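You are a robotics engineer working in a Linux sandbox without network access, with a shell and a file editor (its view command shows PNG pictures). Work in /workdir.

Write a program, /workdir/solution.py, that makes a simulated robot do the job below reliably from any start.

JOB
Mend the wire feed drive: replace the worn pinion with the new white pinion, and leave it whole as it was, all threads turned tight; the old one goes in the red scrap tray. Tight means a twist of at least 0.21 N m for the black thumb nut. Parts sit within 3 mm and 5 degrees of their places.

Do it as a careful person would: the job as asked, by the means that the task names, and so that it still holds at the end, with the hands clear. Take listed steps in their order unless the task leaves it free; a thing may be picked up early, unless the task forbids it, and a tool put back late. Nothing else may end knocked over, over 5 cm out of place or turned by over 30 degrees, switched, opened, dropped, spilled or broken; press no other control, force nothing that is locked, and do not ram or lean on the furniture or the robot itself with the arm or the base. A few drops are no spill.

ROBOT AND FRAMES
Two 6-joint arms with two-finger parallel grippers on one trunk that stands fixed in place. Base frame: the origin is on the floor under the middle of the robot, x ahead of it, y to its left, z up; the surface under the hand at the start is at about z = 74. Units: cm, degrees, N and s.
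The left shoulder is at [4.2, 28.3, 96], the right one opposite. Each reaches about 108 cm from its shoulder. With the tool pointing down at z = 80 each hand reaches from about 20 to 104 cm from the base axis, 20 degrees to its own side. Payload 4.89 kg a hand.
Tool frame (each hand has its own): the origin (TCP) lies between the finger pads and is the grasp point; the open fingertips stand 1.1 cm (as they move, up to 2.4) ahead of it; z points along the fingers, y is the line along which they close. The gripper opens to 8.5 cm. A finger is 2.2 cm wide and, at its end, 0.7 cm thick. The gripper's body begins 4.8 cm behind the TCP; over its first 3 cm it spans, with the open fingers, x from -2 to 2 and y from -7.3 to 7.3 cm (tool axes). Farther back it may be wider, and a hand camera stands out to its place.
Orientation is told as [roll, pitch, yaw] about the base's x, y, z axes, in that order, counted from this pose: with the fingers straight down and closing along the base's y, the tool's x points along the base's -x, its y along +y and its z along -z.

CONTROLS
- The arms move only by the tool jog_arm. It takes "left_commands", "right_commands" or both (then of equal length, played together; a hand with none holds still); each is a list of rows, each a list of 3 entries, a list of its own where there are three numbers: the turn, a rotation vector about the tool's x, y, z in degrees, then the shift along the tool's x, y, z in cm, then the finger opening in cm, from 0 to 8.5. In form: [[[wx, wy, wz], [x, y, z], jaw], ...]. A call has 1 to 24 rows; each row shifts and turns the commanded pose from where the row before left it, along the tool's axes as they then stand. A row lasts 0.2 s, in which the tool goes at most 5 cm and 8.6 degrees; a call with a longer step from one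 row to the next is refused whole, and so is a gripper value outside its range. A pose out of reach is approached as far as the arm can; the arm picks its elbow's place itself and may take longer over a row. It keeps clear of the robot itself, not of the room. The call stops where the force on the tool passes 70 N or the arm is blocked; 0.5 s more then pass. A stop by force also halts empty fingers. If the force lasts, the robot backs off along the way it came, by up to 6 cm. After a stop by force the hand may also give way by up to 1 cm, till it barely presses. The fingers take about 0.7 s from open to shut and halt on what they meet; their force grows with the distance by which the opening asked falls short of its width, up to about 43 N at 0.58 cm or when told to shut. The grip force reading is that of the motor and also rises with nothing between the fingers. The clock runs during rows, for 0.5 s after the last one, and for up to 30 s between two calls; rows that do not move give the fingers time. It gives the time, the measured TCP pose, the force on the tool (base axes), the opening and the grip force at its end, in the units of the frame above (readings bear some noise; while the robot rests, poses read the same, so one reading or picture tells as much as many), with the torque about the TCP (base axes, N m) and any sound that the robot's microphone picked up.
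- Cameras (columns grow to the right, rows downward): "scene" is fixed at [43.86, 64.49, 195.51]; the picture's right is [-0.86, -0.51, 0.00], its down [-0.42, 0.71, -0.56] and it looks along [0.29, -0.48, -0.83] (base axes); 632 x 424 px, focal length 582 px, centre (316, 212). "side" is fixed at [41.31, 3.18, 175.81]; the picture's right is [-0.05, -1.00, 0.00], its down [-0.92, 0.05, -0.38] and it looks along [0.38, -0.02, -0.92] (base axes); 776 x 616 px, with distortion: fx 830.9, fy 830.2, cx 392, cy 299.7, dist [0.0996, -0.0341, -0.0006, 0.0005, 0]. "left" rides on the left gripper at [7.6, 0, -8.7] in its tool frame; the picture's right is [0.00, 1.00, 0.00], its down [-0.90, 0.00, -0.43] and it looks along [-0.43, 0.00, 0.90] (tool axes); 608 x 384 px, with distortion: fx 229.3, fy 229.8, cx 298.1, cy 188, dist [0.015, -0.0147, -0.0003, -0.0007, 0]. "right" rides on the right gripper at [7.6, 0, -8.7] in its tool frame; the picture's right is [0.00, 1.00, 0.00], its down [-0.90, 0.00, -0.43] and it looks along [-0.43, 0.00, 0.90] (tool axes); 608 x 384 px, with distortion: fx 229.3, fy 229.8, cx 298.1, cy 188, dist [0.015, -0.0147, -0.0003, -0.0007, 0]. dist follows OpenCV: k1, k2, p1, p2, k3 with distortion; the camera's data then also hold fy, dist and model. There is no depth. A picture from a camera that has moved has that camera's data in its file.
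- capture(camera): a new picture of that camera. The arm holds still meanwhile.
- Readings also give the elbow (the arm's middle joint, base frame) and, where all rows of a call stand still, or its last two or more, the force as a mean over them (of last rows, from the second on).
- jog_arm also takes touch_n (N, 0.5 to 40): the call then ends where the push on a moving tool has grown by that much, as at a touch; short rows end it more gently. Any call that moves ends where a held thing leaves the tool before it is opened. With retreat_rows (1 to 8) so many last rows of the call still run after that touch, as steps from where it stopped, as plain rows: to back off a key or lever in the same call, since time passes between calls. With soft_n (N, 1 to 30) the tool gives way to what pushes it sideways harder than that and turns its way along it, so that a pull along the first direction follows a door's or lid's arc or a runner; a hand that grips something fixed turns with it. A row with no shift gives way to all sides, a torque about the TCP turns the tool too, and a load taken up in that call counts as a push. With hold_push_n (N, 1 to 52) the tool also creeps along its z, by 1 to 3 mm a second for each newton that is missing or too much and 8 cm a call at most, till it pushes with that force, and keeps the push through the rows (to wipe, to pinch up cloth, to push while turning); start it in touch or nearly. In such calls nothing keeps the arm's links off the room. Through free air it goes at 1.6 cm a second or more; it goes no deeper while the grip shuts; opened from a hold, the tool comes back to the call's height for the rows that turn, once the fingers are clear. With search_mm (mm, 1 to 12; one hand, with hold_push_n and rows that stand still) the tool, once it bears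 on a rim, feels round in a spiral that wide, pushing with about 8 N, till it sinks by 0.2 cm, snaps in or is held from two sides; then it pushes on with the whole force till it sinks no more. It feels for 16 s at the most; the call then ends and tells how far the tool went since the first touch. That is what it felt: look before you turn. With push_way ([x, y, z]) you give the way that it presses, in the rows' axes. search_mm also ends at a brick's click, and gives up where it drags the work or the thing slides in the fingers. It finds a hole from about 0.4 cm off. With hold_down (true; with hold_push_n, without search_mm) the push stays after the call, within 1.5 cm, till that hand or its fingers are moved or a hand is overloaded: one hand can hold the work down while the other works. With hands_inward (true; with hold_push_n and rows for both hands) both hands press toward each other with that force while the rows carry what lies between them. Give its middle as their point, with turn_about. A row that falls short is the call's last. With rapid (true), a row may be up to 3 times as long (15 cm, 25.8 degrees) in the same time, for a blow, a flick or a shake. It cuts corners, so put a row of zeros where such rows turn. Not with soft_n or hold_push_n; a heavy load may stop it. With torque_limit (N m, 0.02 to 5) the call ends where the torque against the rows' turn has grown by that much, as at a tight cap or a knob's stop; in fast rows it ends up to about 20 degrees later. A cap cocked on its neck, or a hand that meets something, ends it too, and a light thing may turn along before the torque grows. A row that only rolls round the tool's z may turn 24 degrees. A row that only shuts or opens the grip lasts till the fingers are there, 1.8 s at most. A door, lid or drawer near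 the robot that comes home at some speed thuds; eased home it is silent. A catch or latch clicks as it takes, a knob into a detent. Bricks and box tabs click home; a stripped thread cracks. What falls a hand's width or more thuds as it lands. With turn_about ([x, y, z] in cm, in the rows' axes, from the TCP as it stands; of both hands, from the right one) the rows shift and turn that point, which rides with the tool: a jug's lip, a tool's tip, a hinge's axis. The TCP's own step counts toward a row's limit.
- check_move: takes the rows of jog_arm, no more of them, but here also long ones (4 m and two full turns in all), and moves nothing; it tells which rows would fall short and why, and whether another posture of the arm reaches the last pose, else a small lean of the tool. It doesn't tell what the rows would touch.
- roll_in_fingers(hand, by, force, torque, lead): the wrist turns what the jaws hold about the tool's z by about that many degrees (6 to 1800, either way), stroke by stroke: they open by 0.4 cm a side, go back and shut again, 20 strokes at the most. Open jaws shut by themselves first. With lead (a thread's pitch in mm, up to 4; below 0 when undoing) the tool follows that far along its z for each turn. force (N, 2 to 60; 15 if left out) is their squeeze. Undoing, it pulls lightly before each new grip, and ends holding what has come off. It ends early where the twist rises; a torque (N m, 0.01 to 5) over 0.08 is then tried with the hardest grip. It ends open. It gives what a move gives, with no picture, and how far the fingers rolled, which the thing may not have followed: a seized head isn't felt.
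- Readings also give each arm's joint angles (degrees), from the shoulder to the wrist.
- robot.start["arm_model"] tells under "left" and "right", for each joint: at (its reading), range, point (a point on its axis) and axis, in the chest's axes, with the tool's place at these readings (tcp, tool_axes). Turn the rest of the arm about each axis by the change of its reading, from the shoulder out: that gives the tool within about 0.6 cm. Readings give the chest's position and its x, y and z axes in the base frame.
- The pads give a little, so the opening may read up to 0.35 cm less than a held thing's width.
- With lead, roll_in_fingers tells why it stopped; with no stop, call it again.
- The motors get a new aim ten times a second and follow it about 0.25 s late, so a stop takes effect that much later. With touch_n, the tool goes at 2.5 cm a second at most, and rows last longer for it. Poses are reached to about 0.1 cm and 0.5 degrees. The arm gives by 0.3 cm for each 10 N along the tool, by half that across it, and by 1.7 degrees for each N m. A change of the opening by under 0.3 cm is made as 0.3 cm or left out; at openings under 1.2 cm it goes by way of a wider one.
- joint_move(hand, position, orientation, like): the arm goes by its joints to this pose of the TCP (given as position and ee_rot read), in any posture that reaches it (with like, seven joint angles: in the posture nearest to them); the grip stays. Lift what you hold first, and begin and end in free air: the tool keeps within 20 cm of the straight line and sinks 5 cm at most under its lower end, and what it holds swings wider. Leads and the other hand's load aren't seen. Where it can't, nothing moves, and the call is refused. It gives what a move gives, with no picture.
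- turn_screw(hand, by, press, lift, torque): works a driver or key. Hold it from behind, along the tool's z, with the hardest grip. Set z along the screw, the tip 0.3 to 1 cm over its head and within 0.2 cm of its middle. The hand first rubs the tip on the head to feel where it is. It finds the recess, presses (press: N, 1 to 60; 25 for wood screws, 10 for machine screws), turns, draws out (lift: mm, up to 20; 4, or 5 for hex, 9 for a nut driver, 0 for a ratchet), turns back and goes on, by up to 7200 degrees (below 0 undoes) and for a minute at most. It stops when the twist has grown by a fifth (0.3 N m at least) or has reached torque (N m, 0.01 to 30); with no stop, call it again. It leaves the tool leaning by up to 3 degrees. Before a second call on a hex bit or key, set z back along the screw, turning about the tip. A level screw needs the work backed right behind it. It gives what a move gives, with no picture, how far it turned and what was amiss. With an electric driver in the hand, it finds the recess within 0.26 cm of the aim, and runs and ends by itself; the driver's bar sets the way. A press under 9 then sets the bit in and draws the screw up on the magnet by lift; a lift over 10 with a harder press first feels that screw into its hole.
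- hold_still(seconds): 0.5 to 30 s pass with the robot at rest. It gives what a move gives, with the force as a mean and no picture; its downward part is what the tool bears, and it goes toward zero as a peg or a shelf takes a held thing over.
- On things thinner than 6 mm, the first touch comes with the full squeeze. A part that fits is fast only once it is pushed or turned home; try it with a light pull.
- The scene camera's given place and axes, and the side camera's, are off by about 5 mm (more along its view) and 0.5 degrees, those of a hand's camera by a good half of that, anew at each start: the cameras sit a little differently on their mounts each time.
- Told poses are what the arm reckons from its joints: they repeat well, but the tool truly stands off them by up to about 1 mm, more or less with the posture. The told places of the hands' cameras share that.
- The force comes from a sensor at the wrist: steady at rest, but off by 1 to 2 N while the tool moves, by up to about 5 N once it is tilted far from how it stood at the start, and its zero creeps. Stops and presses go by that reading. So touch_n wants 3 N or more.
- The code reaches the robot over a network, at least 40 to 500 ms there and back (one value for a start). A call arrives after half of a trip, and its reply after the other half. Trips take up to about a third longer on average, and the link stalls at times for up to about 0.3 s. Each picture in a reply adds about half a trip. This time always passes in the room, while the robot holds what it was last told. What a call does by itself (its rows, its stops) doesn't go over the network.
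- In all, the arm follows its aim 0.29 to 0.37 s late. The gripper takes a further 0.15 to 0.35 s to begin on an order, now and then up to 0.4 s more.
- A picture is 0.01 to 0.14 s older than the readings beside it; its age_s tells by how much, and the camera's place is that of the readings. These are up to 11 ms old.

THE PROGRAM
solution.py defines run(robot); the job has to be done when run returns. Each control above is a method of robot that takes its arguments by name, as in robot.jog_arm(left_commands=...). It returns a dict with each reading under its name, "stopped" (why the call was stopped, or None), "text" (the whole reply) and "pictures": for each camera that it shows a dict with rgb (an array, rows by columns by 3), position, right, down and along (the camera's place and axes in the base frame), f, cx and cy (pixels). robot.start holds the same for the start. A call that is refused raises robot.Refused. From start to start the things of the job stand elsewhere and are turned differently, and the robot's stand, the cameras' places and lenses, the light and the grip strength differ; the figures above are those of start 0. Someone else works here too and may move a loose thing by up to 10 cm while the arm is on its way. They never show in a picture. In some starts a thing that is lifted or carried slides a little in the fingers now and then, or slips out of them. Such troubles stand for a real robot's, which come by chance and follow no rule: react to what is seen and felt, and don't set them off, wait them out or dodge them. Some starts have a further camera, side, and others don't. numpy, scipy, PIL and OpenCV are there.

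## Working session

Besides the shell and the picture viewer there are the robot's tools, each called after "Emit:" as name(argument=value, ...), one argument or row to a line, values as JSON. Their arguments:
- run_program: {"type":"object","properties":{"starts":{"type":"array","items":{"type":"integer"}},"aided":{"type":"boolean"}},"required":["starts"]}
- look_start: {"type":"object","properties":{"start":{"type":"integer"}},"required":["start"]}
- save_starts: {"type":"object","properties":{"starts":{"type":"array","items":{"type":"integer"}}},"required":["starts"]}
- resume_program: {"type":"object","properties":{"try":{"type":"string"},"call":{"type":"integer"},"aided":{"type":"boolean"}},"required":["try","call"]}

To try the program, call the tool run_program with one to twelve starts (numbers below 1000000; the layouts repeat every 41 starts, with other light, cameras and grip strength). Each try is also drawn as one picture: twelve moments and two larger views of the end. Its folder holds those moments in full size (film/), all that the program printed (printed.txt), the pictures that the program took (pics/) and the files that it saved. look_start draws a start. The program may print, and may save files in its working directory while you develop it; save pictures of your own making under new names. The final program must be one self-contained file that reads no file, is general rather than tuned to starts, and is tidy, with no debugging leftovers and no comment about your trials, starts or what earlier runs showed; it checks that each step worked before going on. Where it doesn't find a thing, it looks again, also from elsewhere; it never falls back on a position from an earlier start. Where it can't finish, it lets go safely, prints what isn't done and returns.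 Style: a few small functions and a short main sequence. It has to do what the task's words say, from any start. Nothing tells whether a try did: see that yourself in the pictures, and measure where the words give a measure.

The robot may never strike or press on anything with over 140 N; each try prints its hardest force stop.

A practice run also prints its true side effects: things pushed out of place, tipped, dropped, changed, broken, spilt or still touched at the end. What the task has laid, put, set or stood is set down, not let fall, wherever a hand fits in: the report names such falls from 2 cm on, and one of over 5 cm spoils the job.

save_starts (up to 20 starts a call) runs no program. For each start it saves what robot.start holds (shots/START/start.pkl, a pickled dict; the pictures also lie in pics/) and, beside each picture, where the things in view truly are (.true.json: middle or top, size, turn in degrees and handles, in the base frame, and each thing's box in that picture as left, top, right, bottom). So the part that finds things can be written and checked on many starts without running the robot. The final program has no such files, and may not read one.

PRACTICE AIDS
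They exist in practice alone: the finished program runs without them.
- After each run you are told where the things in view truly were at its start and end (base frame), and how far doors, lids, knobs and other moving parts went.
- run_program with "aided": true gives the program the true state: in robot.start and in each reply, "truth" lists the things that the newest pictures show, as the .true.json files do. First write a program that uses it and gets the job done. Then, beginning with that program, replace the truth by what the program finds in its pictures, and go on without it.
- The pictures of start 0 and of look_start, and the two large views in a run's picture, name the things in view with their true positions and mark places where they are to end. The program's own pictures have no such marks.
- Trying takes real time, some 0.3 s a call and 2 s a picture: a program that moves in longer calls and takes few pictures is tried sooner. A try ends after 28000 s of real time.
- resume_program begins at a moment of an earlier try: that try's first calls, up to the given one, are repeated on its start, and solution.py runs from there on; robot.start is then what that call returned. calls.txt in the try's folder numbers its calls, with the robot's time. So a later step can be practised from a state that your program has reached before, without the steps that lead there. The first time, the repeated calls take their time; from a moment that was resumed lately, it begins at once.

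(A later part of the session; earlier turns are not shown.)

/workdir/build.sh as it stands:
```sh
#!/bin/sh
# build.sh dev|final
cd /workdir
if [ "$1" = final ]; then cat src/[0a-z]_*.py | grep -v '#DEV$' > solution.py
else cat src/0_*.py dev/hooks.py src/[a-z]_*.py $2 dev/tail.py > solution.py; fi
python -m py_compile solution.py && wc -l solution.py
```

```bash
cd /workdir; sed -n 850,1240p solution.py
```

```text
    if tilt_of(part.pose) > 1 or part.pose[2, 3] > bench.table + 0.6:
        return None
    rooms = [(room(bench, part, tool, part.width), tool) for tool in tools
             if abs(yaw_of(tool)) <= YAW_LIMIT and not times_missed(part, tool)]
    rooms.sort(key=lambda pair: -pair[0])
    return next((tool for free, tool in rooms if free > 0.05 and arm.reaches(tool)), None)


def any_grasps(part):
    """Ways to take a part however it lies: the tool's pose, the width between the fingers, and how awkward it is."""
    up = part.pose[:3, 2]
    is_lying = abs(up[2]) < 0.95
    along = np.degrees(np.arctan2(up[1], up[0])) if is_lying else yaw_of(part.pose)
    styles = [(0, 0.9), *product(range(-30, 31, 15), [3.0])]
    for turn in range(0, 360, 30):
        heading = pose(*apply(part.pose, part.shape[0].centre), yaw=along + turn)
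        _, ys, zs = rim(part.shape, inv(heading) @ part.pose).T
        is_skew = turn % 90 > 0 and (is_lying or len(part.turns) < 3)
        for (pitch, deepest), x, y in product(styles, (0, -0.7, 0.7), (0, -0.35, 0.35)):
            lean = np.sin(np.radians(pitch))
            z = max(zs.min() + 0.2 + 1.1 * abs(lean), zs.max() - deepest, -1.0)
            middle, width = (ys[zs > z].min() + ys[zs > z].max()) / 2, np.ptp(ys[zs > z])
            tips = heading @ hand_pose(x - 1.3 * lean, middle + y, z, 0, pitch)
            if width < 6 and abs(yaw_of(tips)) <= YAW_LIMIT:
                yield tips @ pose(z=-FINGERTIPS), width, width + 10 * z + 20 * abs(x) + 150 * abs(y) + 80 * is_skew


def shut(arm, part, width, slack=0.35):
    arm.grip(0.0)
    if abs(arm.width - width) > slack:
        raise Trouble(f"the fingers missed the {part.name}")


def close_on(arm, bench, part, tool, width, slack=0.35):
    """Brings the open fingers down round the part and shuts them."""
    part.misses += (tool,)
    arm.jaw = width + PLAY
    is_cramped = bench.near_drive(tool, 2) or room(bench, part, tool, width) < 0.5
    top = bench.table + CLEAR if is_cramped else bounds(*part.body)[1][2] + 1
    arm.travel(tool @ pose(z=-max(top + FINGERTIPS - tool[2, 3], 1)), bench.table + TRAVEL)
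    arm.feel(tool, 8)
    off = (inv(tool) @ arm.tool)[:3, 3]
    if off[2] < -slack:
        raise Trouble(f"the fingers met something over the {part.name}")
    arm.hold = inv(tool @ pose(off[0], 0, off[2])) @ part.pose
    shut(arm, part, width, slack)


def passing(arm, bench, tool):
    """The tool's pose, brought to the height at which the hand and its load pass over all that is there."""
    points = np.vstack([apply(tool, edges(gripper(arm.width))[0]), apply(tool @ arm.hold, edges(arm.part.shape)[0])])
    needed = np.clip(tops(bench.bodies(but=arm.part), points, 1.0), bench.table + LOW, bench.table + CLEAR)
    return pose(z=(needed - points[:, 2]).max()) @ tool


def lift(arm, bench, part):
    """Takes charge of the gripped part; on the drive, draws it up by feel."""
    force = 30 if bench.over_seat(part) < 1.5 else 10
    arm.part, arm.least_width, part.settled = part, arm.width - 0.8, False
    if bench.near_drive(part.pose, 2) and arm.feel(passing(arm, bench, arm.tool), force):
        raise Trouble(f"the {arm.forget_part().name} does not come off")
    part.misses = ()


def carry(arm, bench, tool):
    """Carries the held part until the tool is over this pose, no higher than the things on the way demand."""
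    line = between(arm.tool, tool, 1.2)
    heights = [passing(arm, bench, T)[2, 3] for T in line]
    safe = maximum_filter1d(heights, 3, mode="nearest")
    corners = [k for k in range(len(line)) if k in (0, len(line) - 1) or np.ptp(safe[k - 1:k + 2]) > 0.1]
    arm.move(*[raised(line[k], safe[k]) for k in corners], raised(tool, heights[-1]))


def held_at(arm, place):
    """The held part's pose at a place, turned as the part allows so that the hand stands as usual."""
    usual = yaw_of(arm.part.seat @ arm.part.grip)
    poses = [place @ pose(yaw=turn) for turn in arm.part.turns]
    return min(poses, key=lambda T: abs(yaw_of(T @ inv(arm.hold)) - usual))


def set_down(arm, bench, tool):
    """Lowers the held part until it stands, which should be with the tool at this pose, and lets go."""
    carry(arm, bench, tool)
    touched = arm.feel(pose(z=-1) @ tool, 4)
    if not touched or (arm.tool - tool)[2, 3] > 1.5:
        bench.places = [T for T in bench.places if apart(T, tool) > 5]
        raise Trouble(f"the {arm.part.name} did not meet the ground where it should")
    arm.forget_part()
    arm.grip(arm.width + PLAY)
    arm.move(arm.tool @ pose(z=-3))


def free_place(arm, bench, part, hold, turned, toward):
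    """The tool's pose, turned like the given one, that sets the part on a bare place with room round it."""
    tool = pose(*-(turned @ hold)[:3, 3]) @ turned
    tool = pose(z=-min(bounds(part.shape, tool @ hold)[0][2], bounds(gripper(2), tool)[0][2])) @ tool
    others = bench.bodies(but=part)
    for spacing, place in product((5, 3), sorted(bench.places, key=lambda place: apart(place, toward))):
        T = pose(*place[:3, 3]) @ tool
        if gap((part.shape, T @ hold), others) > spacing and gap((gripper(5), T), others) > 1 and arm.reaches(T):
            return T
    raise Trouble("there is no bare place on the table")


def park(arm, bench, toward):
    is_proper = tilt_of(arm.part.grip @ arm.hold) < 1
    turned = held_at(arm, bench.drive) @ inv(arm.hold) if is_proper else arm.tool
    set_down(arm, bench, free_place(arm, bench, arm.part, arm.hold, turned, toward))


def way_out(bench, part, tool, grasp, width):
    """The level shift, free for the part and for the fingers on it, after which a grasp has the most room."""
    def merit(way):
        path, others = [pose(*k * way, 0.3) for k in (0.25, 0.5, 0.75, 1)], bench.bodies(but=part)
        tightest = min(gap((shape, T @ at), others) for T in path for shape, at in (part.body, (gripper(0), tool)))
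        falls = np.ptp(bench.floor(np.array([tool[:3, 3], tool[:3, 3] + [*way, 0]]), part)) > 2
        return (6 * min(tightest, 0.1) + room(bench, part, pose(*way) @ grasp, width)
                - 9 * falls - times_missed(part, pose(*way) @ tool))

    ways = [r * np.array([np.cos(a), np.sin(a)]) for r in (5, 3, 1.5) for a in np.radians(range(0, 360, 20))]
    return pose(*max(ways, key=merit))


def slide_out(arm, bench, part, grasp, width):
    """Slides a part that the fingers cannot get round to a freer place, with the fingertips on its top."""
    low, high = bounds(*part.body)
    tools = [hand_pose(*(low + high)[:2] / 2, high[2] + FINGERTIPS, yaw) @ pose(x=shift)
             for shift, yaw in product((0, -0.5, 0.5), (0, 90, -90))]
    tool = max(tools, key=lambda tool: room(bench, part, tool, 0))
    slide = way_out(bench, part, tool, grasp, width)
    arm.jaw, part.misses = 0.0, (*part.misses, slide @ tool)
    arm.travel(raised(tool, bench.table + TRAVEL), bench.table + TRAVEL)
    if arm.feel(tool @ pose(z=0.5), 5) and (arm.tool - tool)[2, 3] < 2.5:
        arm.play([np.eye(4)] * 5 + arm.steps([slide @ arm.tool], 0.4), hold_push_n=7, soft_n=15)
        part.pose = slide @ part.pose
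    arm.move(arm.tool @ pose(z=-3))


def turn_up(arm, bench, part):
    """Moves a part that lies badly to a bare place, and turns it toward upright as far as one grip allows."""
    find_bare_places(arm, bench)
    leans = [(pitch, 0) for pitch in range(-30, 61, 15)] + [(0, -30), (0, 30)]
    ends, plans = [hand_pose(0, 0, 0, 90 * arm.outward, *lean) for lean in leans], []
    for tool, width, awkward in any_grasps(part):
        doubt = awkward + 200 * max(0, 0.5 - room(bench, part, tool, width)) + 40 * times_missed(part, tool)
        costs = [tilt_of(end @ inv(tool) @ part.pose) + tilt_of(end @ DOWN) / 20 for end in ends]
        plans.append((min(costs) + doubt, tool, width, ends[np.argmin(costs)]))
    for cost, tool, width, end in sorted(plans, key=lambda plan: plan[0]):
        if arm.reaches(tool):
            is_hemmed_in = bench.on_table(part) and room(bench, part, tool, width) < 0
            if len(part.misses) % 2 == 0 and (part.misses or is_hemmed_in):
                return slide_out(arm, bench, part, tool, width)
            place = free_place(arm, bench, part, inv(tool) @ part.pose, end, part.pose)
            close_on(arm, bench, part, tool, width, slack=0.45 * width)
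            lift(arm, bench, part)
            return set_down(arm, bench, place)
    raise OutOfReach(f"the {arm.side} hand does not reach the {part.name}")


def fetch(arm, bench, part):
    """Takes a part by its proper grip and tells so; where that cannot be had, puts it more handily instead."""
    tool = proper_grasp(arm, bench, part)
    if tool is None:
        turn_up(arm, bench, part)
        return False
    close_on(arm, bench, part, tool, part.width)
    lift(arm, bench, part)
    return True


def insert(arm, bench, slack):
    """Threads the held part onto its post and lowers it to within slack of its seat."""
    tool = held_at(arm, bench.drive @ arm.part.seat) @ inv(arm.hold)
    carry(arm, bench, tool)
    for x, y in WOBBLE:
        if x or y:
            arm.move(pose(z=0.7) @ arm.tool, raised(tool @ pose(x, y), arm.tool[2, 3] + 0.7))
        arm.feel(pose(z=-0.8) @ tool @ pose(x, y), 8)
        if (arm.tool - tool)[2, 3] < slack:
            return
    raise Trouble(f"the {arm.part.name} does not go onto its post")


def stroke(arm, bench, nut, yaw, **options):
    """Turns the gripped nut until the hand has this yaw, following it along its thread."""
    height = (nut.pose - bench.drive @ nut.seat)[2, 3]
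    degrees = yaw_of(arm.tool) - yaw
    sink = np.clip(LEAD * degrees / 360, min(height - 1, 0), max(height, 0))
    turned = arm.spin(degrees, sink, **options)
    nut.pose = pose(z=-sink * turned / degrees) @ nut.pose
    return abs(turned)


def take_new_grip(arm, nut, yaw):
    arm.grip(nut.width + PLAY)
    arm.spin(yaw_of(arm.tool) - yaw, (arm.tool - nut.pose @ nut.grip)[2, 3])
    shut(arm, nut, nut.width)


def unscrew(arm, bench, nut):
    """Turns a nut back, stroke by stroke, until a light pull lifts it."""
    close_on(arm, bench, nut, hand_pose(*(nut.pose @ nut.grip)[:3, 3], -YAW_LIMIT), nut.width)
    nut.settled, turned = False, 0.0
    while turned < 2 * THREAD:
        turned += stroke(arm, bench, nut, YAW_LIMIT)
        if bench.over_seat(nut) > 0.6 and not arm.feel(pose(z=0.7) @ arm.tool, 6):
            arm.hold = inv(nut.grip)
            return lift(arm, bench, nut)
        take_new_grip(arm, nut, -YAW_LIMIT)
    raise Trouble(f"the {nut.name} does not come off its thread")


def twist_up(arm, nut):
    """Turns a nut in small steps until it is firm or the fingers slide round it. Tells whether it is tight."""
    arm.grip(nut.width + PLAY)
    zero, twists, best = arm.twist, [0.0, 0.0], 0.0
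    take_new_grip(arm, nut, YAW_LIMIT)
    for step in range(30):
        arm.play([pose(yaw=3), np.eye(4), np.eye(4)])
        twists.append(arm.twist - zero)
        best = max(best, np.mean(twists[-3:]))
        if best > FIRM or step > 12 and best < 0.1:
            break
    return best > TIGHT


def screw_on(arm, bench, nut):
    """Turns the nut that is gripped on its stud until it is tight."""
    turned = 0.0
    while turned < 2 * THREAD:
        take_new_grip(arm, nut, YAW_LIMIT)
        per_row = 24 if bench.over_seat(nut) > 0.3 else 8
        turned += 20 + stroke(arm, bench, nut, -YAW_LIMIT, per_row=per_row, torque_limit=0.2)
        if arm.stopped and twist_up(arm, nut):
            return
    raise Trouble(f"the {nut.name} does not get tight")


def let_go(arm, bench):
    """Frees the hand and raises it; what it holds is set down first."""
    for _ in range(3):
        try:
            if arm.part:
                park(arm, bench, arm.tool)
        except Trouble as trouble:
            print(trouble)
    if arm.part:
        arm.forget_part()
    arm.grip(max(arm.width + PLAY, arm.jaw))
    arm.play(arm.steps([raised(arm.tool, max(arm.tool[2, 3], bench.table + TRAVEL))], 2.0))


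def stand_by(arm, bench):
    """Takes the hand out of the other's way."""
    aside = hand_pose(48, 54 * arm.outward, bench.table + 33)
    if apart(arm.tool, aside) > 2:
        arm.travel(aside, bench.table + TRAVEL, within=np.inf)


# ------------------------------------------------------------------- the job

TRIES, SEARCHES = 20, 6     # at most: for one step, and of the whole table for one part
HANDOVER = pose(60, -4)     # both hands reach the table here


def take_off(arm, bench, part):
    """Takes a part off the drive. Done once it is seen clear of it."""
    if part.misses or not part.settled:
        find(arm, bench, part)
        if bench.on_table(part):
            return True
    find_bare_places(arm, bench)
    if part.colour == "black" and bench.over_seat(part) < 1.1:
        unscrew(arm, bench, part)
    elif not fetch(arm, bench, part):
        return False
    park(arm, bench, HANDOVER if part.colour == "brown" else bench.drive @ pose(-20, 4))
    return False


def put_on(arm, bench, part):
    """Fetches a part and makes it fast. Done once it is seen in its seat."""
    find(arm, bench, part)
    if bench.over_seat(part) < 0.3 and (part.settled or part.colour not in ("black", "blue")):
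        return True
    if part.colour == "black" and bench.over_seat(part) < 1.1:
        close_on(arm, bench, part, hand_pose(*(part.pose @ part.grip)[:3, 3], YAW_LIMIT), part.width)
    elif fetch(arm, bench, part):
        arm.sounds.clear()
        insert(arm, bench, {"black": 1.05, "blue": 0.7}.get(part.colour, 0.8))
        if part.colour == "blue":
            arm.feel(pose(z=-3) @ arm.tool, 25)
            part.settled = any("snap" in sound or "click" in sound for sound in arm.sounds)
        part.pose = raised(bench.drive @ part.seat, arm.forget_part().pose[2, 3])
    else:
        return False
    if part.colour == "black":
        screw_on(arm, bench, part)
        part.settled = True
    let_go(arm, bench)
    return False


def scrap(arm, bench, part):
    """Stands a part in the tray. Done once it is seen there."""
    find_tray(arm, bench)
    find(arm, bench, part)
    if part.settled and bench.over_tray(part.pose):
        return True
    if fetch(arm, bench, part):
        set_down(arm, bench, held_at(arm, bench.tray @ pose(z=TRAY_FLOOR)) @ inv(arm.hold))
        part.settled = True
    return False


def hand_over(arm, bench, part):
    """Brings a part to where both hands reach it."""
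    find_bare_places(arm, bench)
    find(arm, bench, part)
    if fetch(arm, bench, part):
        park(arm, bench, HANDOVER)


def attempt(bench, step, arm, *parts):
    """Tries a step once and tells whether its aim is reached."""
    try:
        stand_by(arm.other, bench)
        return step(arm, bench, *parts)
    except Trouble as trouble:
        print(trouble)
        let_go(arm, bench)
        if isinstance(trouble, OutOfReach) and step is not hand_over:
            attempt(bench, hand_over, arm.other, *parts)
        return False


def carry_out(bench, step, arm, *parts):
    """Tries a step until its aim is reached or there is no more hope. Tells whether it is reached."""
    for _ in range(TRIES):
        if attempt(bench, step, arm, *parts):
            return True
        if any(part.searches >= SEARCHES for part in parts):
            break
    return False


def run(robot):
    left, right = Arm(robot, "left"), Arm(robot, "right")
    left.other, right.other = right, left
    old, new = make_parts()
    *kept, worn = old
    bench = Bench([*old, new])
    steps = [(find_drive, left), (find_tray, right), (find, left, new), *[(take_off, left, part) for part in old],
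             *[(put_on, left, part) for part in [new, *reversed(kept)]], (scrap, right, worn)]
    try:
        while steps and carry_out(bench, *steps[0]):
            steps.pop(0)
        for arm in (right, left):
            arm.travel(arm.home, bench.table + TRAVEL, within=np.inf)
    except Trouble as trouble:
        print(trouble)
    for step, _, *parts in steps:
        print("not done:", step.__name__.replace("_", " "), *[part.name for part in parts])
```

```bash
cd /workdir; cat dev/mkres.py; echo ------; cat dev/x_state.py; echo ------; cat dev/tail.py; echo -----; cat dev/x_slip.py; echo ----; grep -n "slide out" runs/*/printed.txt | head -30
```

```text
from lib import *
run,n,names=sys.argv[1],int(sys.argv[2]),sys.argv[3:]
p=pickle.load(open(f'/workdir/runs/{run}/v{n:03d}.pkl','rb'))
L=lambda T: None if T is None else T.tolist()
card=p['card'] if p.get('card') is not None else card_in([lv(run,k) for k in (2,3,4,5)],p['drive'])
st=dict(drive=L(p['drive']),card=L(card),tray=L(p['tray']),correction=L(p['correction']),poses={k:L(v) for k,v in p['poses'].items()})
open('/workdir/dev/x_state.py','w').write(f'\nSTATE = {st!r}\nNAMES = {names!r}\n'+open('/workdir/dev/x_resume.py').read())
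caps=[l.split()[0] for l in open(f'/workdir/runs/{run}/calls.txt') if 'capture' in l]; print('call',caps[n-1])
------

STATE = {'drive': [[0.9999983005015007, 0.0018436361111138406, 0.0, 76.96200430273588], [-0.001843636111113841, 0.9999983005015007, 0.0, 9.957076841491489], [0.0, 0.0, 0.9999999999999999, 74.02], [0.0, 0.0, 0.0, 1.0]], 'card': [[0.9999983005015007, 0.0018436361111138406, 0.0, 101.97302363194008], [-0.001843636111113841, 0.9999983005015007, 0.0, 15.910975741722648], [0.0, 0.0, 0.9999999999999999, 74.02], [0.0, 0.0, 0.0, 1.0]], 'tray': [[0.9999977690470487, 0.00211232121744697, 0.0, 80.07150454786397], [-0.0021123212174469696, 0.9999977690470487, 0.0, -22.02854206815894], [0.0, 0.0, 1.0, 74.02], [0.0, 0.0, 0.0, 1.0]], 'correction': [[0.9999987709746211, 0.001162509428020925, -0.0010519605872526708, -0.18317717807216058], [-0.001159873009156156, 0.9999961939730119, 0.0025033445813347024, -0.10833275254779859], [0.001054866745139672, -0.002502121363968829, 0.9999963133156191, -0.28757085496245804], [0.0, 0.0, 0.0, 1.0]], 'poses': {'right thumb nut': [[1.0, 0.0, 0.0, 56.95578618677391], [0.0, 1.0, 0.0, 13.919340044494115], [0.0, 0.0, 1.0, 74.0020489158585], [0.0, 0.0, 0.0, 1.0]], 'left thumb nut': [[-1.0, 0.0, 1.2246467991473532e-16, 70.43168657489498], [0.0, 1.0, 0.0, 5.766598696602701], [-1.2246467991473532e-16, 0.0, -1.0, 75.60398462899059], [0.0, 0.0, 0.0, 1.0]], 'bearing bar': [[0.9999975123865638, 0.002230520272177624, 0.0, 52.348680115045944], [-0.002230520272177624, 0.9999975123865638, 0.0, 13.64053610164292], [0.0, 0.0, 1.0000000000000002, 74.00356427590886], [0.0, 0.0, 0.0, 1.0]], 'right feed roller': [[1.0, 0.0, 0.0, 69.19847841044401], [0.0, 1.0, 0.0, 15.558732987271936], [0.0, 0.0, 1.0, 74.0038411574395], [0.0, 0.0, 0.0, 1.0]], 'left feed roller':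 [[1.0, 0.0, 0.0, 62.94762192388656], [0.0, 1.0, 0.0, 7.956577654648713], [0.0, 0.0, 1.0, 74.0175351266725], [0.0, 0.0, 0.0, 1.0]], 'wire guide': [[-0.9869173306629277, 0.1612271144601963, 1.2086251500194047e-16, 79.6681450942104], [0.1612271144601963, 0.9869173306629277, -1.9744626965944332e-17, 12.238482659346763], [-1.2246467991473527e-16, 0.0, -0.9999999999999998, 83.42425354550038], [0.0, 0.0, 0.0, 1.0]], 'cap': [[0.9999983005015007, 0.0018436361111138406, 0.0, 76.96200430273588], [-0.001843636111113841, 0.9999983005015007, 0.0, 9.957076841491489], [0.0, 0.0, 0.9999999999999999, 83.02], [0.0, 0.0, 0.0, 1.0]], 'worn pinion': [[0.9999983005015007, 0.0018436361111138406, 0.0, 76.96200430273588], [-0.001843636111113841, 0.9999983005015007, 0.0, 9.957076841491489], [0.0, 0.0, 0.9999999999999999, 81.11999999999999], [0.0, 0.0, 0.0, 1.0]], 'white pinion': None}}
NAMES = ['take_off:wire guide']


def restore(robot, state):
    left, right = Arm(robot, "left"), Arm(robot, "right")
    left.other, right.other = right, left
    old, new = make_parts()
    bench = Bench([*old, new]); watch(robot, bench)
    bench.drive, bench.tray, left.correction = np.array(state["drive"]), np.array(state["tray"]), np.array(state["correction"])
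    bench.card = np.array(state["card"])
    for part in bench.parts:
        T = state["poses"][part.name]
        part.pose = None if T is None else np.array(T)
        part.settled = T is not None and bench.over_seat(part) < 0.3
    return left, right, bench, {p.name: p for p in bench.parts}

def run(robot):
    left, right, bench, named = restore(robot, STATE)
    for name in NAMES:
        step, name = name.split(":"); named[name].settled = False
        note("RESULT", name, any(attempt(bench, globals()[step], left, named[name]) for _ in range(12)))
------


_run = run
def run(robot):
    import traceback, builtins, sys
    global print
    seen = []
    def print(*a, **k):
        if "file" in k or (a not in seen and len(seen) < 6 and not globals().get("QUIET")): builtins.print(*a, **k)
        if "file" not in k: seen.append(a)
    try: _run(robot)
    except Exception as e:
        note(traceback.format_exc()); builtins.print("CRASH", repr(e)[:150])
-----


import random
_play = Arm.play; _P = 0.3; _SEEDED = []
def _slipping(self, steps, **options):
    if not _SEEDED:
        _SEEDED.append(1); random.seed(int(self.robot.start["pictures"]["left"]["rgb"].sum() % 100003) + SALT)
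    if self.part and not options and len(steps) > 8 and random.random() < _P:
        k = random.randrange(1, min(len(steps) - 2, 20))
        rows = self.commands(steps[:k + 3])
        for row in list(rows.values())[0][k:]: row[2] = self.width + 1.0
        self.read(self.robot.jog_arm(**rows)); self.jaw = 0.0
        note("INJECT", self.part.name, numbers(inv(_CAP["bench"].drive) @ self.tool @ self.hold)[:3])
        self.stopped = "left the tool"
        raise Trouble(f"the {self.forget_part().name} slipped from the fingers")
    return _play(self, steps, **options)
Arm.play = _slipping
SALT = 0
----
```

```bash
cd /workdir; ls runs/028_start227 | head -20; grep -n "slide" runs/0*/log.txt | head -30; cd dev; python mkres.py 028_start227 60 'put_on:bearing bar'
```

```text
calls.txt
film
film.png
log.txt
pics
printed.txt
solution.py
v001.pkl
v002.pkl
v003.pkl
v004.pkl
v005.pkl
v006.pkl
v007.pkl
v008.pkl
v009.pkl
v010.pkl
v011.pkl
v012.pkl
v013.pkl
runs/020_start207/log.txt:13: 827.2 slide out bearing bar [74.26 11.78 77.37  0.    0.    0.  ] [-6.17 -2.8 ]
runs/020_start207/log.txt:31: 861.4 slide out bearing bar [73.85 11.48 77.37  0.    0.    0.  ] [-5.75 -2.5 ]
runs/020_start207/log.txt:49: 896.1 slide out bearing bar [73.52 11.34 77.36  0.    0.    0.  ] [-5.42 -2.36]
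runs/020_start207/log.txt:77: 942.9 slide out bearing bar [72.48 10.85 77.37  0.    0.    0.  ] [ -4.38 -17.86]
runs/020_start207/log.txt:95: 977.6 slide out bearing bar [72.42 10.32 77.37  0.    0.    0.  ] [ -4.32 -17.34]
runs/020_start207/log.txt:113:1012.9 slide out bearing bar [72.35  9.73 77.36  0.    0.    0.  ] [ -4.25 -14.75]
runs/021_start207/log.txt:13: 827.0 slide out bearing bar [74.29 11.79 77.37  0.    0.    0.  ] [-6.19 -2.8 ]
runs/024_start218/log.txt:515: 834.3 slide out white pinion [ 89.92  22.66  78.14   0.   -20.     0.  ] [-27.68  -0.69]
runs/024_start218/log.txt:544: 875.6 slide out white pinion [ 89.96  22.59  78.14   0.   -20.     0.  ] [-27.72  -0.61]
runs/024_start218/log.txt:571: 918.2 slide out white pinion [ 90.25  22.58  79.07   0.   -20.     0.  ] [-27.06  -0.61]
runs/024_start218/log.txt:752:1153.1 slide out white pinion [ 90.45  22.58  79.07   0.   -20.     0.  ] [-27.27  -0.61]
runs/024_start218/log.txt:769:1180.5 slide out white pinion [ 90.32  22.46  79.07   0.   -20.     0.  ] [-27.19  -0.41]
runs/024_start218/log.txt:786:1207.5 slide out white pinion [ 90.44  22.56  79.07   0.   -20.     0.  ] [-27.24  -0.59]
runs/024_start218/log.txt:804:1234.5 slide out white pinion [ 90.47  22.6   79.07   0.   -20.     0.  ] [-27.28  -0.64]
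runs/024_start218/log.txt:986:1470.6 slide out white pinion [ 90.46  22.59  79.01   0.   -20.     0.  ] [-27.27  -0.61]
runs/024_start218/log.txt:1004:1497.4 slide out white pinion [ 90.5   22.56  79.07   0.   -20.     0.  ] [-27.31  -0.6 ]
runs/024_start218/log.txt:1021:1524.8 slide out white pinion [ 90.33  22.47  79.07   0.   -20.     0.  ] [-27.21  -0.42]
runs/024_start218/log.txt:1039:1551.8 slide out white pinion [ 90.44  22.6   79.07   0.   -20.     0.  ] [-27.25  -0.64]
runs/024_start218/log.txt:1195:1768.7 slide out white pinion [ 90.43  22.46  79.15   0.   -20.     0.  ] [-27.42  -0.5 ]
runs/024_start218/log.txt:1212:1795.5 slide out white pinion [ 90.43  22.61  79.07   0.   -20.     0.  ] [-27.24  -0.65]
runs/024_start218/log.txt:1229:1822.3 slide out white pinion [ 90.46  22.59  79.07   0.   -20.     0.  ] [-27.27  -0.63]
runs/024_start218/log.txt:1246:1849.8 slide out white pinion [ 90.45  22.61  79.07   0.   -20.     0.  ] [-27.26  -0.63]
runs/024_start221/log.txt:550: 837.9 slide out bearing bar [71.13  0.73 77.4   0.    0.    0.  ] [-17.15  -3.76]
runs/024_start221/log.txt:567: 866.0 slide out bearing bar [71.19  0.74 77.4   0.    0.    0.  ] [-17.2   -3.76]
runs/024_start222/log.txt:417: 632.6 slide out cap [ 65.97 -13.12  78.07   0.   -20.   -90.  ] [-13.55  -0.12]
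runs/024_start222/log.txt:435: 663.4 slide out cap [ 64.66 -13.16  77.49   0.   -20.   -90.  ] [-11.63  -0.1 ]
runs/024_start222/log.txt:664: 997.6 slide out left feed roller [ 60.19  15.43  80.1    0.   -20.     0.  ] [-16.4    6.65]
runs/024_start223/log.txt:540: 865.4 slide out bearing bar [72.82 19.46 77.44  0.    0.    0.  ] [-4.76  4.61]
runs/026_start218/log.txt:44: 880.9 slide out cap [76.93 11.   77.61  0.    0.    0.  ] [-13.39   2.98]
runs/026_start218/log.txt:70: 914.1 slide out cap [76.95 11.   77.61  0.    0.    0.  ] [-13.41   2.97]
call 335
```

```bash
cd /workdir; ./build.sh dev dev/x_state.py; grep -n "slide" runs/028_start227/log.txt
```

```text
1307 solution.py
469: 724.0 slide out bearing bar [59.46  8.84 77.38  0.    0.    0.  ] [-6.46 -2.92]
```

Emit:
resume_program(
  try="028_start227",
  call=335,
  aided=true,
)

```text
start 227: the program ran to its end; ended at 808 s after 31 calls; force stops 0; side effects: none; picture: runs/038_start227/film.png
truly, at the start (base frame, cm): white pinion middle [66.6, 28.0, 74.9], turned 136.0 degrees; brass wire guide middle [69.8, 10.0, 83.1], turned -90.0 degrees; red bearing bar middle [67.0, 10.0, 84.9], turned -90.0 degrees; steel feed roller middle [67.0, 13.2, 83.1], turned -90.0 degrees; steel feed roller middle [67.0, 6.8, 83.1], turned -90.0 degrees; black thumb nut middle [67.0, 13.2, 86.2], turned -90.0 degrees; black thumb nut middle [67.0, 6.8, 86.2], turned -90.0 degrees; worn pinion middle [67.0, 10.0, 82.0], turned -90.0 degrees; scrap top [70.0, -22.0, 74.4], turned -90.0 degrees
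truly, at the end (base frame, cm): white pinion middle [67.0, 10.0, 82.0], turned 174.0 degrees; brass wire guide middle [69.9, 10.0, 83.1], turned -90.0 degrees; red bearing bar middle [67.1, 10.0, 84.9], turned -90.0 degrees; steel feed roller middle [67.0, 13.2, 83.1], turned -90.0 degrees; steel feed roller middle [67.0, 6.8, 83.1], turned -90.0 degrees; black thumb nut middle [39.0, 13.9, 74.8], turned 43.0 degrees; black thumb nut middle [47.0, 13.8, 74.8], turned 137.0 degrees; worn pinion middle [53.1, -8.1, 74.9], turned -90.0 degrees; scrap top [70.0, -22.0, 74.4], turned -90.0 degrees; leaflet middle [95.7, 4.0, 87.3], turned -97.0 degrees; red scrap tray middle [70.0, -22.0, 75.5], turned -90.0 degrees
```

```bash
cd /workdir; cat runs/038_start227/log.txt | cut -c1-170 | head -80; cat runs/038_start227/printed.txt
```

```text
   0.0 == put_on ['bearing bar']
 726.0       . l [59.47 13.81 91.63 -0.   -0.1  -0.1 ] w 8.5 F [0.1, -0.2, -0.2] T 0.02   
 726.0 view 1
 727.9       . l [59.48  3.82 91.45  0.1  -0.1  -0.1 ] w 8.5 F [-0.1, 1.2, -0.4] T 0.03   
 727.9 view 2
 727.9   guess bearing bar score 189 found 0.75 n 108 colour 0.96 tilt 0 [ -7.54  -1.1    0.02   0.     0.   -20.66] of 10
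 727.9   guess bearing bar score 26 found 0.39 n 27 colour 0.56 tilt 0 [ -8.99  -4.96   0.01   0.     0.   -20.59] of 10
 727.9   guess bearing bar score 10 found 0.39 n 14 colour 0.91 tilt 90 [ -7.98  -1.09   1.51 -20.15 -90.     0.  ] of 10
 727.9   guess truth red bearing bar [-7.6  -1.02  0.81] yaw -110.0 tilt 175
 727.9 found bearing bar [ -7.54  -1.1    0.02   0.     0.   -20.66] tilt 0
 738.1       . l [51.02  9.9  99.48  0.1  -0.1   0.4 ] w 8.5 F [0.6, -0.1, -1.2] T 0.03   
 738.1 view 3
 738.1 slide out bearing bar [59.46  8.82 77.39  0.    0.    0.  ] [-5.  0.]
 748.8       . l [59.45  8.75 91.4  -0.3   0.1  -0.1 ] w 0.0 F [-0.5, 0.2, -0.7] T 0.01   
 754.2       . l [59.42  8.78 84.23  0.4   0.1  -0.1 ] w 0.0 F [0.0, -0.5, -0.4] T 0.04 {'touch_n': 5}  
 759.7       . l [59.4   8.82 77.68  0.4   0.1  -0.1 ] w 0.0 F [0.5, -0.4, 0.4] T 0.02 {'touch_n': 5} stopped in row 24 (left hand): the force on the tool changed 
 764.0       . l [54.59  8.76 77.36  0.3   0.   -0.1 ] w 0.0 F [2.9, -1.3, 5.9] T 0.03 {'hold_push_n': 7, 'soft_n': 15}  
 765.2       . l [54.43  8.79 80.05  0.4   0.1  -0.1 ] w 0.0 F [-0.6, 0.0, -0.8] T 0.0   
 765.2 == put_on ['bearing bar']
 767.9       . l [51.51 13.85 83.98  0.    0.   -0.2 ] w 8.5 F [-0.5, 0.4, -0.3] T 0.02   
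 767.9 view 4
 769.7       . l [51.43  3.83 83.96  0.1   0.1   0.2 ] w 8.5 F [-0.2, -0.1, -0.6] T 0.03   
 769.7 view 5
 769.7   guess bearing bar score 294 found 0.85 n 165 colour 0.89 tilt 0 [-11.95  -1.13   0.01   0.     0.   160.79] of 8
 769.7   guess bearing bar score 58 found 0.45 n 45 colour 0.54 tilt 0 [-13.25  -4.88   0.01   0.     0.   160.91] of 8
 769.7   guess bearing bar score 45 found 0.36 n 40 colour 0.93 tilt 90 [-12.9   -0.77   1.52 161.11 -90.     0.  ] of 8
 769.7   guess truth red bearing bar [-11.9   -1.02   0.51] yaw -109.0 tilt 180
 769.7 found bearing bar [-11.95  -1.13   0.01   0.     0.   160.79] tilt 0
 780.5       . l [55.06  8.85 90.11 -0.1   0.2  70.6 ] w 4.17 F [-0.6, 1.3, -0.8] T 0.03   
 785.9       . l [55.11  8.77 82.92 -0.1   0.2  70.6 ] w 4.17 F [-0.3, 0.5, -0.2] T 0.02 {'touch_n': 8}  
 791.0       . l [55.14  8.78 76.4  -0.1   0.2  70.6 ] w 4.17 F [-0.4, 0.2, -0.9] T 0.02 {'touch_n': 8}  
 792.3       . l [55.14  8.78 76.42 -0.1   0.2  70.6 ] w 3.0 F [-0.1, 0.4, -0.5] T 0.02   
 796.8       . l [66.91  9.93 90.18 -0.2  -0.1  90.2 ] w 3.0 F [0.2, -0.2, -1.9] T 0.01   
 800.0       . l [67.03  9.96 86.81 -0.2   0.   90.2 ] w 3.0 F [-0.2, 0.0, 0.1] T 0.03 {'touch_n': 8} stopped in row 13 (left hand): the force on the tool changed 
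 800.0 insert bearing bar (np.float64(0.0), np.float64(0.0)) height 0.02 
 801.3       . l [67.03  9.96 86.81 -0.2   0.   90.2 ] w 4.1 F [-0.3, -0.1, -0.2] T 0.03   
 802.5       . l [67.03  9.95 91.46 -0.2   0.   90.2 ] w 4.1 F [0.7, 0.5, -1.0] T 0.01   
 802.5 == put_on ['bearing bar']
 806.0       . l [67.08 14.94 91.49  0.    0.    0.1 ] w 8.5 F [-0.3, 0.3, -0.5] T 0.01   
 806.0 view 6
 807.9       . l [66.9   4.91 91.46  0.1   0.1   0.1 ] w 8.5 F [-0.4, -0.4, 0.0] T 0.03   
 807.9 view 7
 807.9   guess bearing bar score 216 found 0.71 n 44 colour 0.93 tilt 0 [ 0.03  0.   10.44  0.    0.    0.2 ] of 1
 807.9   guess truth red bearing bar [ 0.1   0.07 10.91] yaw -90.0 tilt 180
 807.9 found bearing bar [ 0.03  0.   10.44  0.    0.    0.2 ] tilt 0
 807.9 RESULT bearing bar True
```

```bash
cd /workdir; rm -rf dev/src_v9; cp -r src dev/src_v9; ./build.sh dev dev/x_slip.py
```

```text
1302 solution.py
```

Emit:
run_program(
  starts=[256,257,258,259,260],
  aided=true,
)

```text
start 256: the program ran to its end; ended at 1805 s after 852 calls; force stops 0; side effects: none; picture: runs/039_start256/film.png
truly, at the start (base frame, cm): white pinion middle [77.3, 31.3, 74.9], turned 67.0 degrees; brass wire guide middle [89.9, 15.0, 83.1], turned -90.0 degrees; red bearing bar middle [87.0, 15.0, 84.9], turned -90.0 degrees; steel feed roller middle [87.0, 18.2, 83.1], turned -90.0 degrees; steel feed roller middle [87.0, 11.8, 83.1], turned -90.0 degrees; black thumb nut middle [87.0, 18.2, 86.2], turned -90.0 degrees; black thumb nut middle [87.0, 11.8, 86.2], turned -90.0 degrees; worn pinion middle [87.0, 15.0, 82.0], turned -90.0 degrees; scrap top [90.0, -17.0, 74.4], turned -90.0 degrees
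truly, at the end (base frame, cm): white pinion middle [87.0, 15.0, 82.0], turned 77.0 degrees; brass wire guide middle [89.8, 15.0, 83.1], turned -90.0 degrees; red bearing bar middle [87.0, 15.0, 84.9], turned -90.0 degrees; steel feed roller middle [87.0, 18.2, 83.1], turned 70.0 degrees; steel feed roller middle [87.0, 11.8, 83.1], turned -89.0 degrees; black thumb nut middle [87.0, 18.2, 86.2], turned 161.0 degrees; black thumb nut middle [87.0, 11.8, 86.2], turned 150.0 degrees; worn pinion middle [89.7, -17.1, 75.3], turned -172.0 degrees; scrap top [90.0, -17.0, 74.4], turned -90.0 degrees
the right thumb nut slipped from the fingers
the left thumb nut slipped from the fingers
the right feed roller slipped from the fingers
the left feed roller slipped from the fingers
the wire guide slipped from the fingers
the wire guide slipped from the fingers

start 257: the program ran to its end; ended at 1307 s after 567 calls; force stops 0; side effects: none; picture: runs/039_start257/film.png
truly, at the start (base frame, cm): white pinion middle [87.1, 18.1, 74.9], turned -36.0 degrees; brass wire guide middle [79.8, 0.0, 83.1], turned -90.0 degrees; red bearing bar middle [77.0, 0.0, 84.9], turned -90.0 degrees; steel feed roller middle [77.0, 3.2, 83.1], turned -90.0 degrees; steel feed roller middle [77.0, -3.2, 83.1], turned -90.0 degrees; black thumb nut middle [77.0, 3.2, 86.2], turned -90.0 degrees; black thumb nut middle [77.0, -3.2, 86.2], turned -90.0 degrees; worn pinion middle [77.0, 0.0, 82.0], turned -90.0 degrees; scrap top [80.0, -32.0, 74.4], turned -90.0 degrees; red scrap tray middle [80.0, -32.0, 75.5], turned -90.0 degrees
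truly, at the end (base frame, cm): white pinion middle [77.0, 0.0, 82.0], turned -42.0 degrees; brass wire guide middle [79.9, 0.0, 83.1], turned -90.0 degrees; red bearing bar middle [76.9, -0.1, 84.9], turned -90.0 degrees; steel feed roller middle [77.0, 3.2, 83.1], turned 0.0 degrees; steel feed roller middle [77.0, -3.2, 83.1], turned -91.0 degrees; black thumb nut middle [77.0, 3.2, 86.2], turned 11.0 degrees; black thumb nut middle [77.0, -3.2, 86.2], turned 17.0 degrees; worn pinion middle [79.7, -32.1, 75.3], turned -90.0 degrees; scrap top [80.0, -32.0, 74.4], turned -90.0 degrees; red scrap tray middle [80.0, -32.0, 75.5], turned -90.0 degrees
the bearing bar slipped from the fingers
the left feed roller slipped from the fingers
the cap slipped from the fingers

start 258: the program ran to its end; ended at 1363 s after 618 calls; force stops 0; side effects: none; picture: runs/039_start258/film.png
truly, at the start (base frame, cm): white pinion middle [74.7, 22.4, 74.9], turned -94.0 degrees; brass wire guide middle [74.9, 5.0, 83.1], turned -90.0 degrees; red bearing bar middle [72.0, 5.0, 84.9], turned -90.0 degrees; steel feed roller middle [72.0, 8.2, 83.1], turned -90.0 degrees; steel feed roller middle [72.0, 1.8, 83.1], turned -90.0 degrees; black thumb nut middle [72.0, 8.2, 86.2], turned -90.0 degrees; black thumb nut middle [72.0, 1.8, 86.2], turned -90.0 degrees; worn pinion middle [72.0, 5.0, 82.0], turned -90.0 degrees; scrap top [75.0, -27.0, 74.4], turned -90.0 degrees
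truly, at the end (base frame, cm): white pinion middle [72.0, 5.0, 82.0], turned -138.0 degrees; brass wire guide middle [74.9, 5.0, 83.1], turned -90.0 degrees; red bearing bar middle [72.0, 5.0, 84.9], turned -90.0 degrees; steel feed roller middle [72.0, 8.2, 83.1], turned -90.0 degrees; steel feed roller middle [72.0, 1.8, 83.1], turned -90.0 degrees; black thumb nut middle [72.0, 8.2, 86.2], turned -100.0 degrees; black thumb nut middle [72.0, 1.8, 86.2], turned 48.0 degrees; worn pinion middle [74.6, -27.2, 75.3], turned -90.0 degrees; scrap top [75.0, -27.0, 74.4], turned -90.0 degrees
the right thumb nut slipped from the fingers
the bearing bar slipped from the fingers
the right feed roller slipped from the fingers
the wire guide slipped from the fingers
the left thumb nut slipped from the fingers
the right thumb nut slipped from the fingers

start 259: the program ran to its end; ended at 1609 s after 736 calls; force stops 0; side effects: none; picture: runs/039_start259/film.png
truly, at the start (base frame, cm): white pinion middle [88.6, 14.4, 74.9], turned 110.0 degrees; brass wire guide middle [79.8, 0.0, 83.1], turned -90.0 degrees; red bearing bar middle [77.0, 0.0, 84.9], turned -90.0 degrees; steel feed roller middle [77.0, 3.2, 83.1], turned -90.0 degrees; steel feed roller middle [77.0, -3.2, 83.1], turned -90.0 degrees; black thumb nut middle [77.0, 3.2, 86.2], turned -90.0 degrees; black thumb nut middle [77.0, -3.2, 86.2], turned -90.0 degrees; worn pinion middle [77.0, 0.0, 82.0], turned -90.0 degrees; scrap top [80.0, -32.0, 74.4], turned -90.0 degrees; red scrap tray middle [80.0, -32.0, 75.5], turned -90.0 degrees
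truly, at the end (base frame, cm): white pinion middle [77.0, 0.0, 82.0], turned 78.0 degrees; brass wire guide middle [79.8, 0.0, 83.1], turned -90.0 degrees; red bearing bar middle [77.0, 0.0, 84.9], turned -90.0 degrees; steel feed roller middle [77.0, 3.2, 83.1], turned 127.0 degrees; steel feed roller middle [77.0, -3.2, 83.1], turned -90.0 degrees; black thumb nut middle [77.0, 3.2, 86.2], turned 110.0 degrees; black thumb nut middle [77.0, -3.2, 86.2], turned 150.0 degrees; worn pinion middle [79.6, -32.1, 75.3], turned -12.0 degrees; scrap top [80.0, -32.0, 74.4], turned -90.0 degrees; red scrap tray middle [80.0, -32.0, 75.5], turned -90.0 degrees
the left feed roller slipped from the fingers
the left feed roller slipped from the fingers
the cap slipped from the fingers
the worn pinion slipped from the fingers
the fingers missed the white pinion
the left feed roller slipped from the fingers

start 260: the program ran to its end; ended at 1773 s after 744 calls; force stops 0; side effects: fd scrap was pushed out of place; picture: runs/039_start260/film.png
truly, at the start (base frame, cm): white pinion middle [68.4, 14.3, 74.9], turned 178.0 degrees; brass wire guide middle [74.8, 0.0, 83.1], turned -90.0 degrees; red bearing bar middle [72.0, 0.0, 84.9], turned -90.0 degrees; steel feed roller middle [72.0, 3.2, 83.1], turned -90.0 degrees; steel feed roller middle [72.0, -3.2, 83.1], turned -90.0 degrees; black thumb nut middle [72.0, 3.2, 86.2], turned -90.0 degrees; black thumb nut middle [72.0, -3.2, 86.2], turned -90.0 degrees; worn pinion middle [72.0, 0.0, 82.0], turned -90.0 degrees; scrap top [75.0, -32.0, 74.4], turned -90.0 degrees; red scrap tray middle [75.0, -32.0, 75.5], turned -90.0 degrees
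truly, at the end (base frame, cm): white pinion middle [72.0, 0.0, 82.0], turned -42.0 degrees; brass wire guide middle [74.9, 0.0, 83.1], turned -90.0 degrees; red bearing bar middle [72.0, 0.0, 84.9], turned -90.0 degrees; steel feed roller middle [72.0, 3.2, 83.1], turned -91.0 degrees; steel feed roller middle [72.0, -3.2, 83.1], turned -89.0 degrees; black thumb nut middle [72.0, 3.2, 86.2], turned 15.0 degrees; black thumb nut middle [72.0, -3.2, 86.2], turned 108.0 degrees; worn pinion middle [60.9, -20.2, 75.3], turned -80.0 degrees; scrap top [61.1, -20.1, 74.4], turned 90.0 degrees; red scrap tray middle [61.1, -20.1, 75.5], turned 90.0 degrees
the bearing bar slipped from the fingers
the left feed roller slipped from the fingers
the right feed roller slipped from the fingers
the bearing bar slipped from the fingers
the bearing bar slipped from the fingers
the bearing bar slipped from the fingers
```

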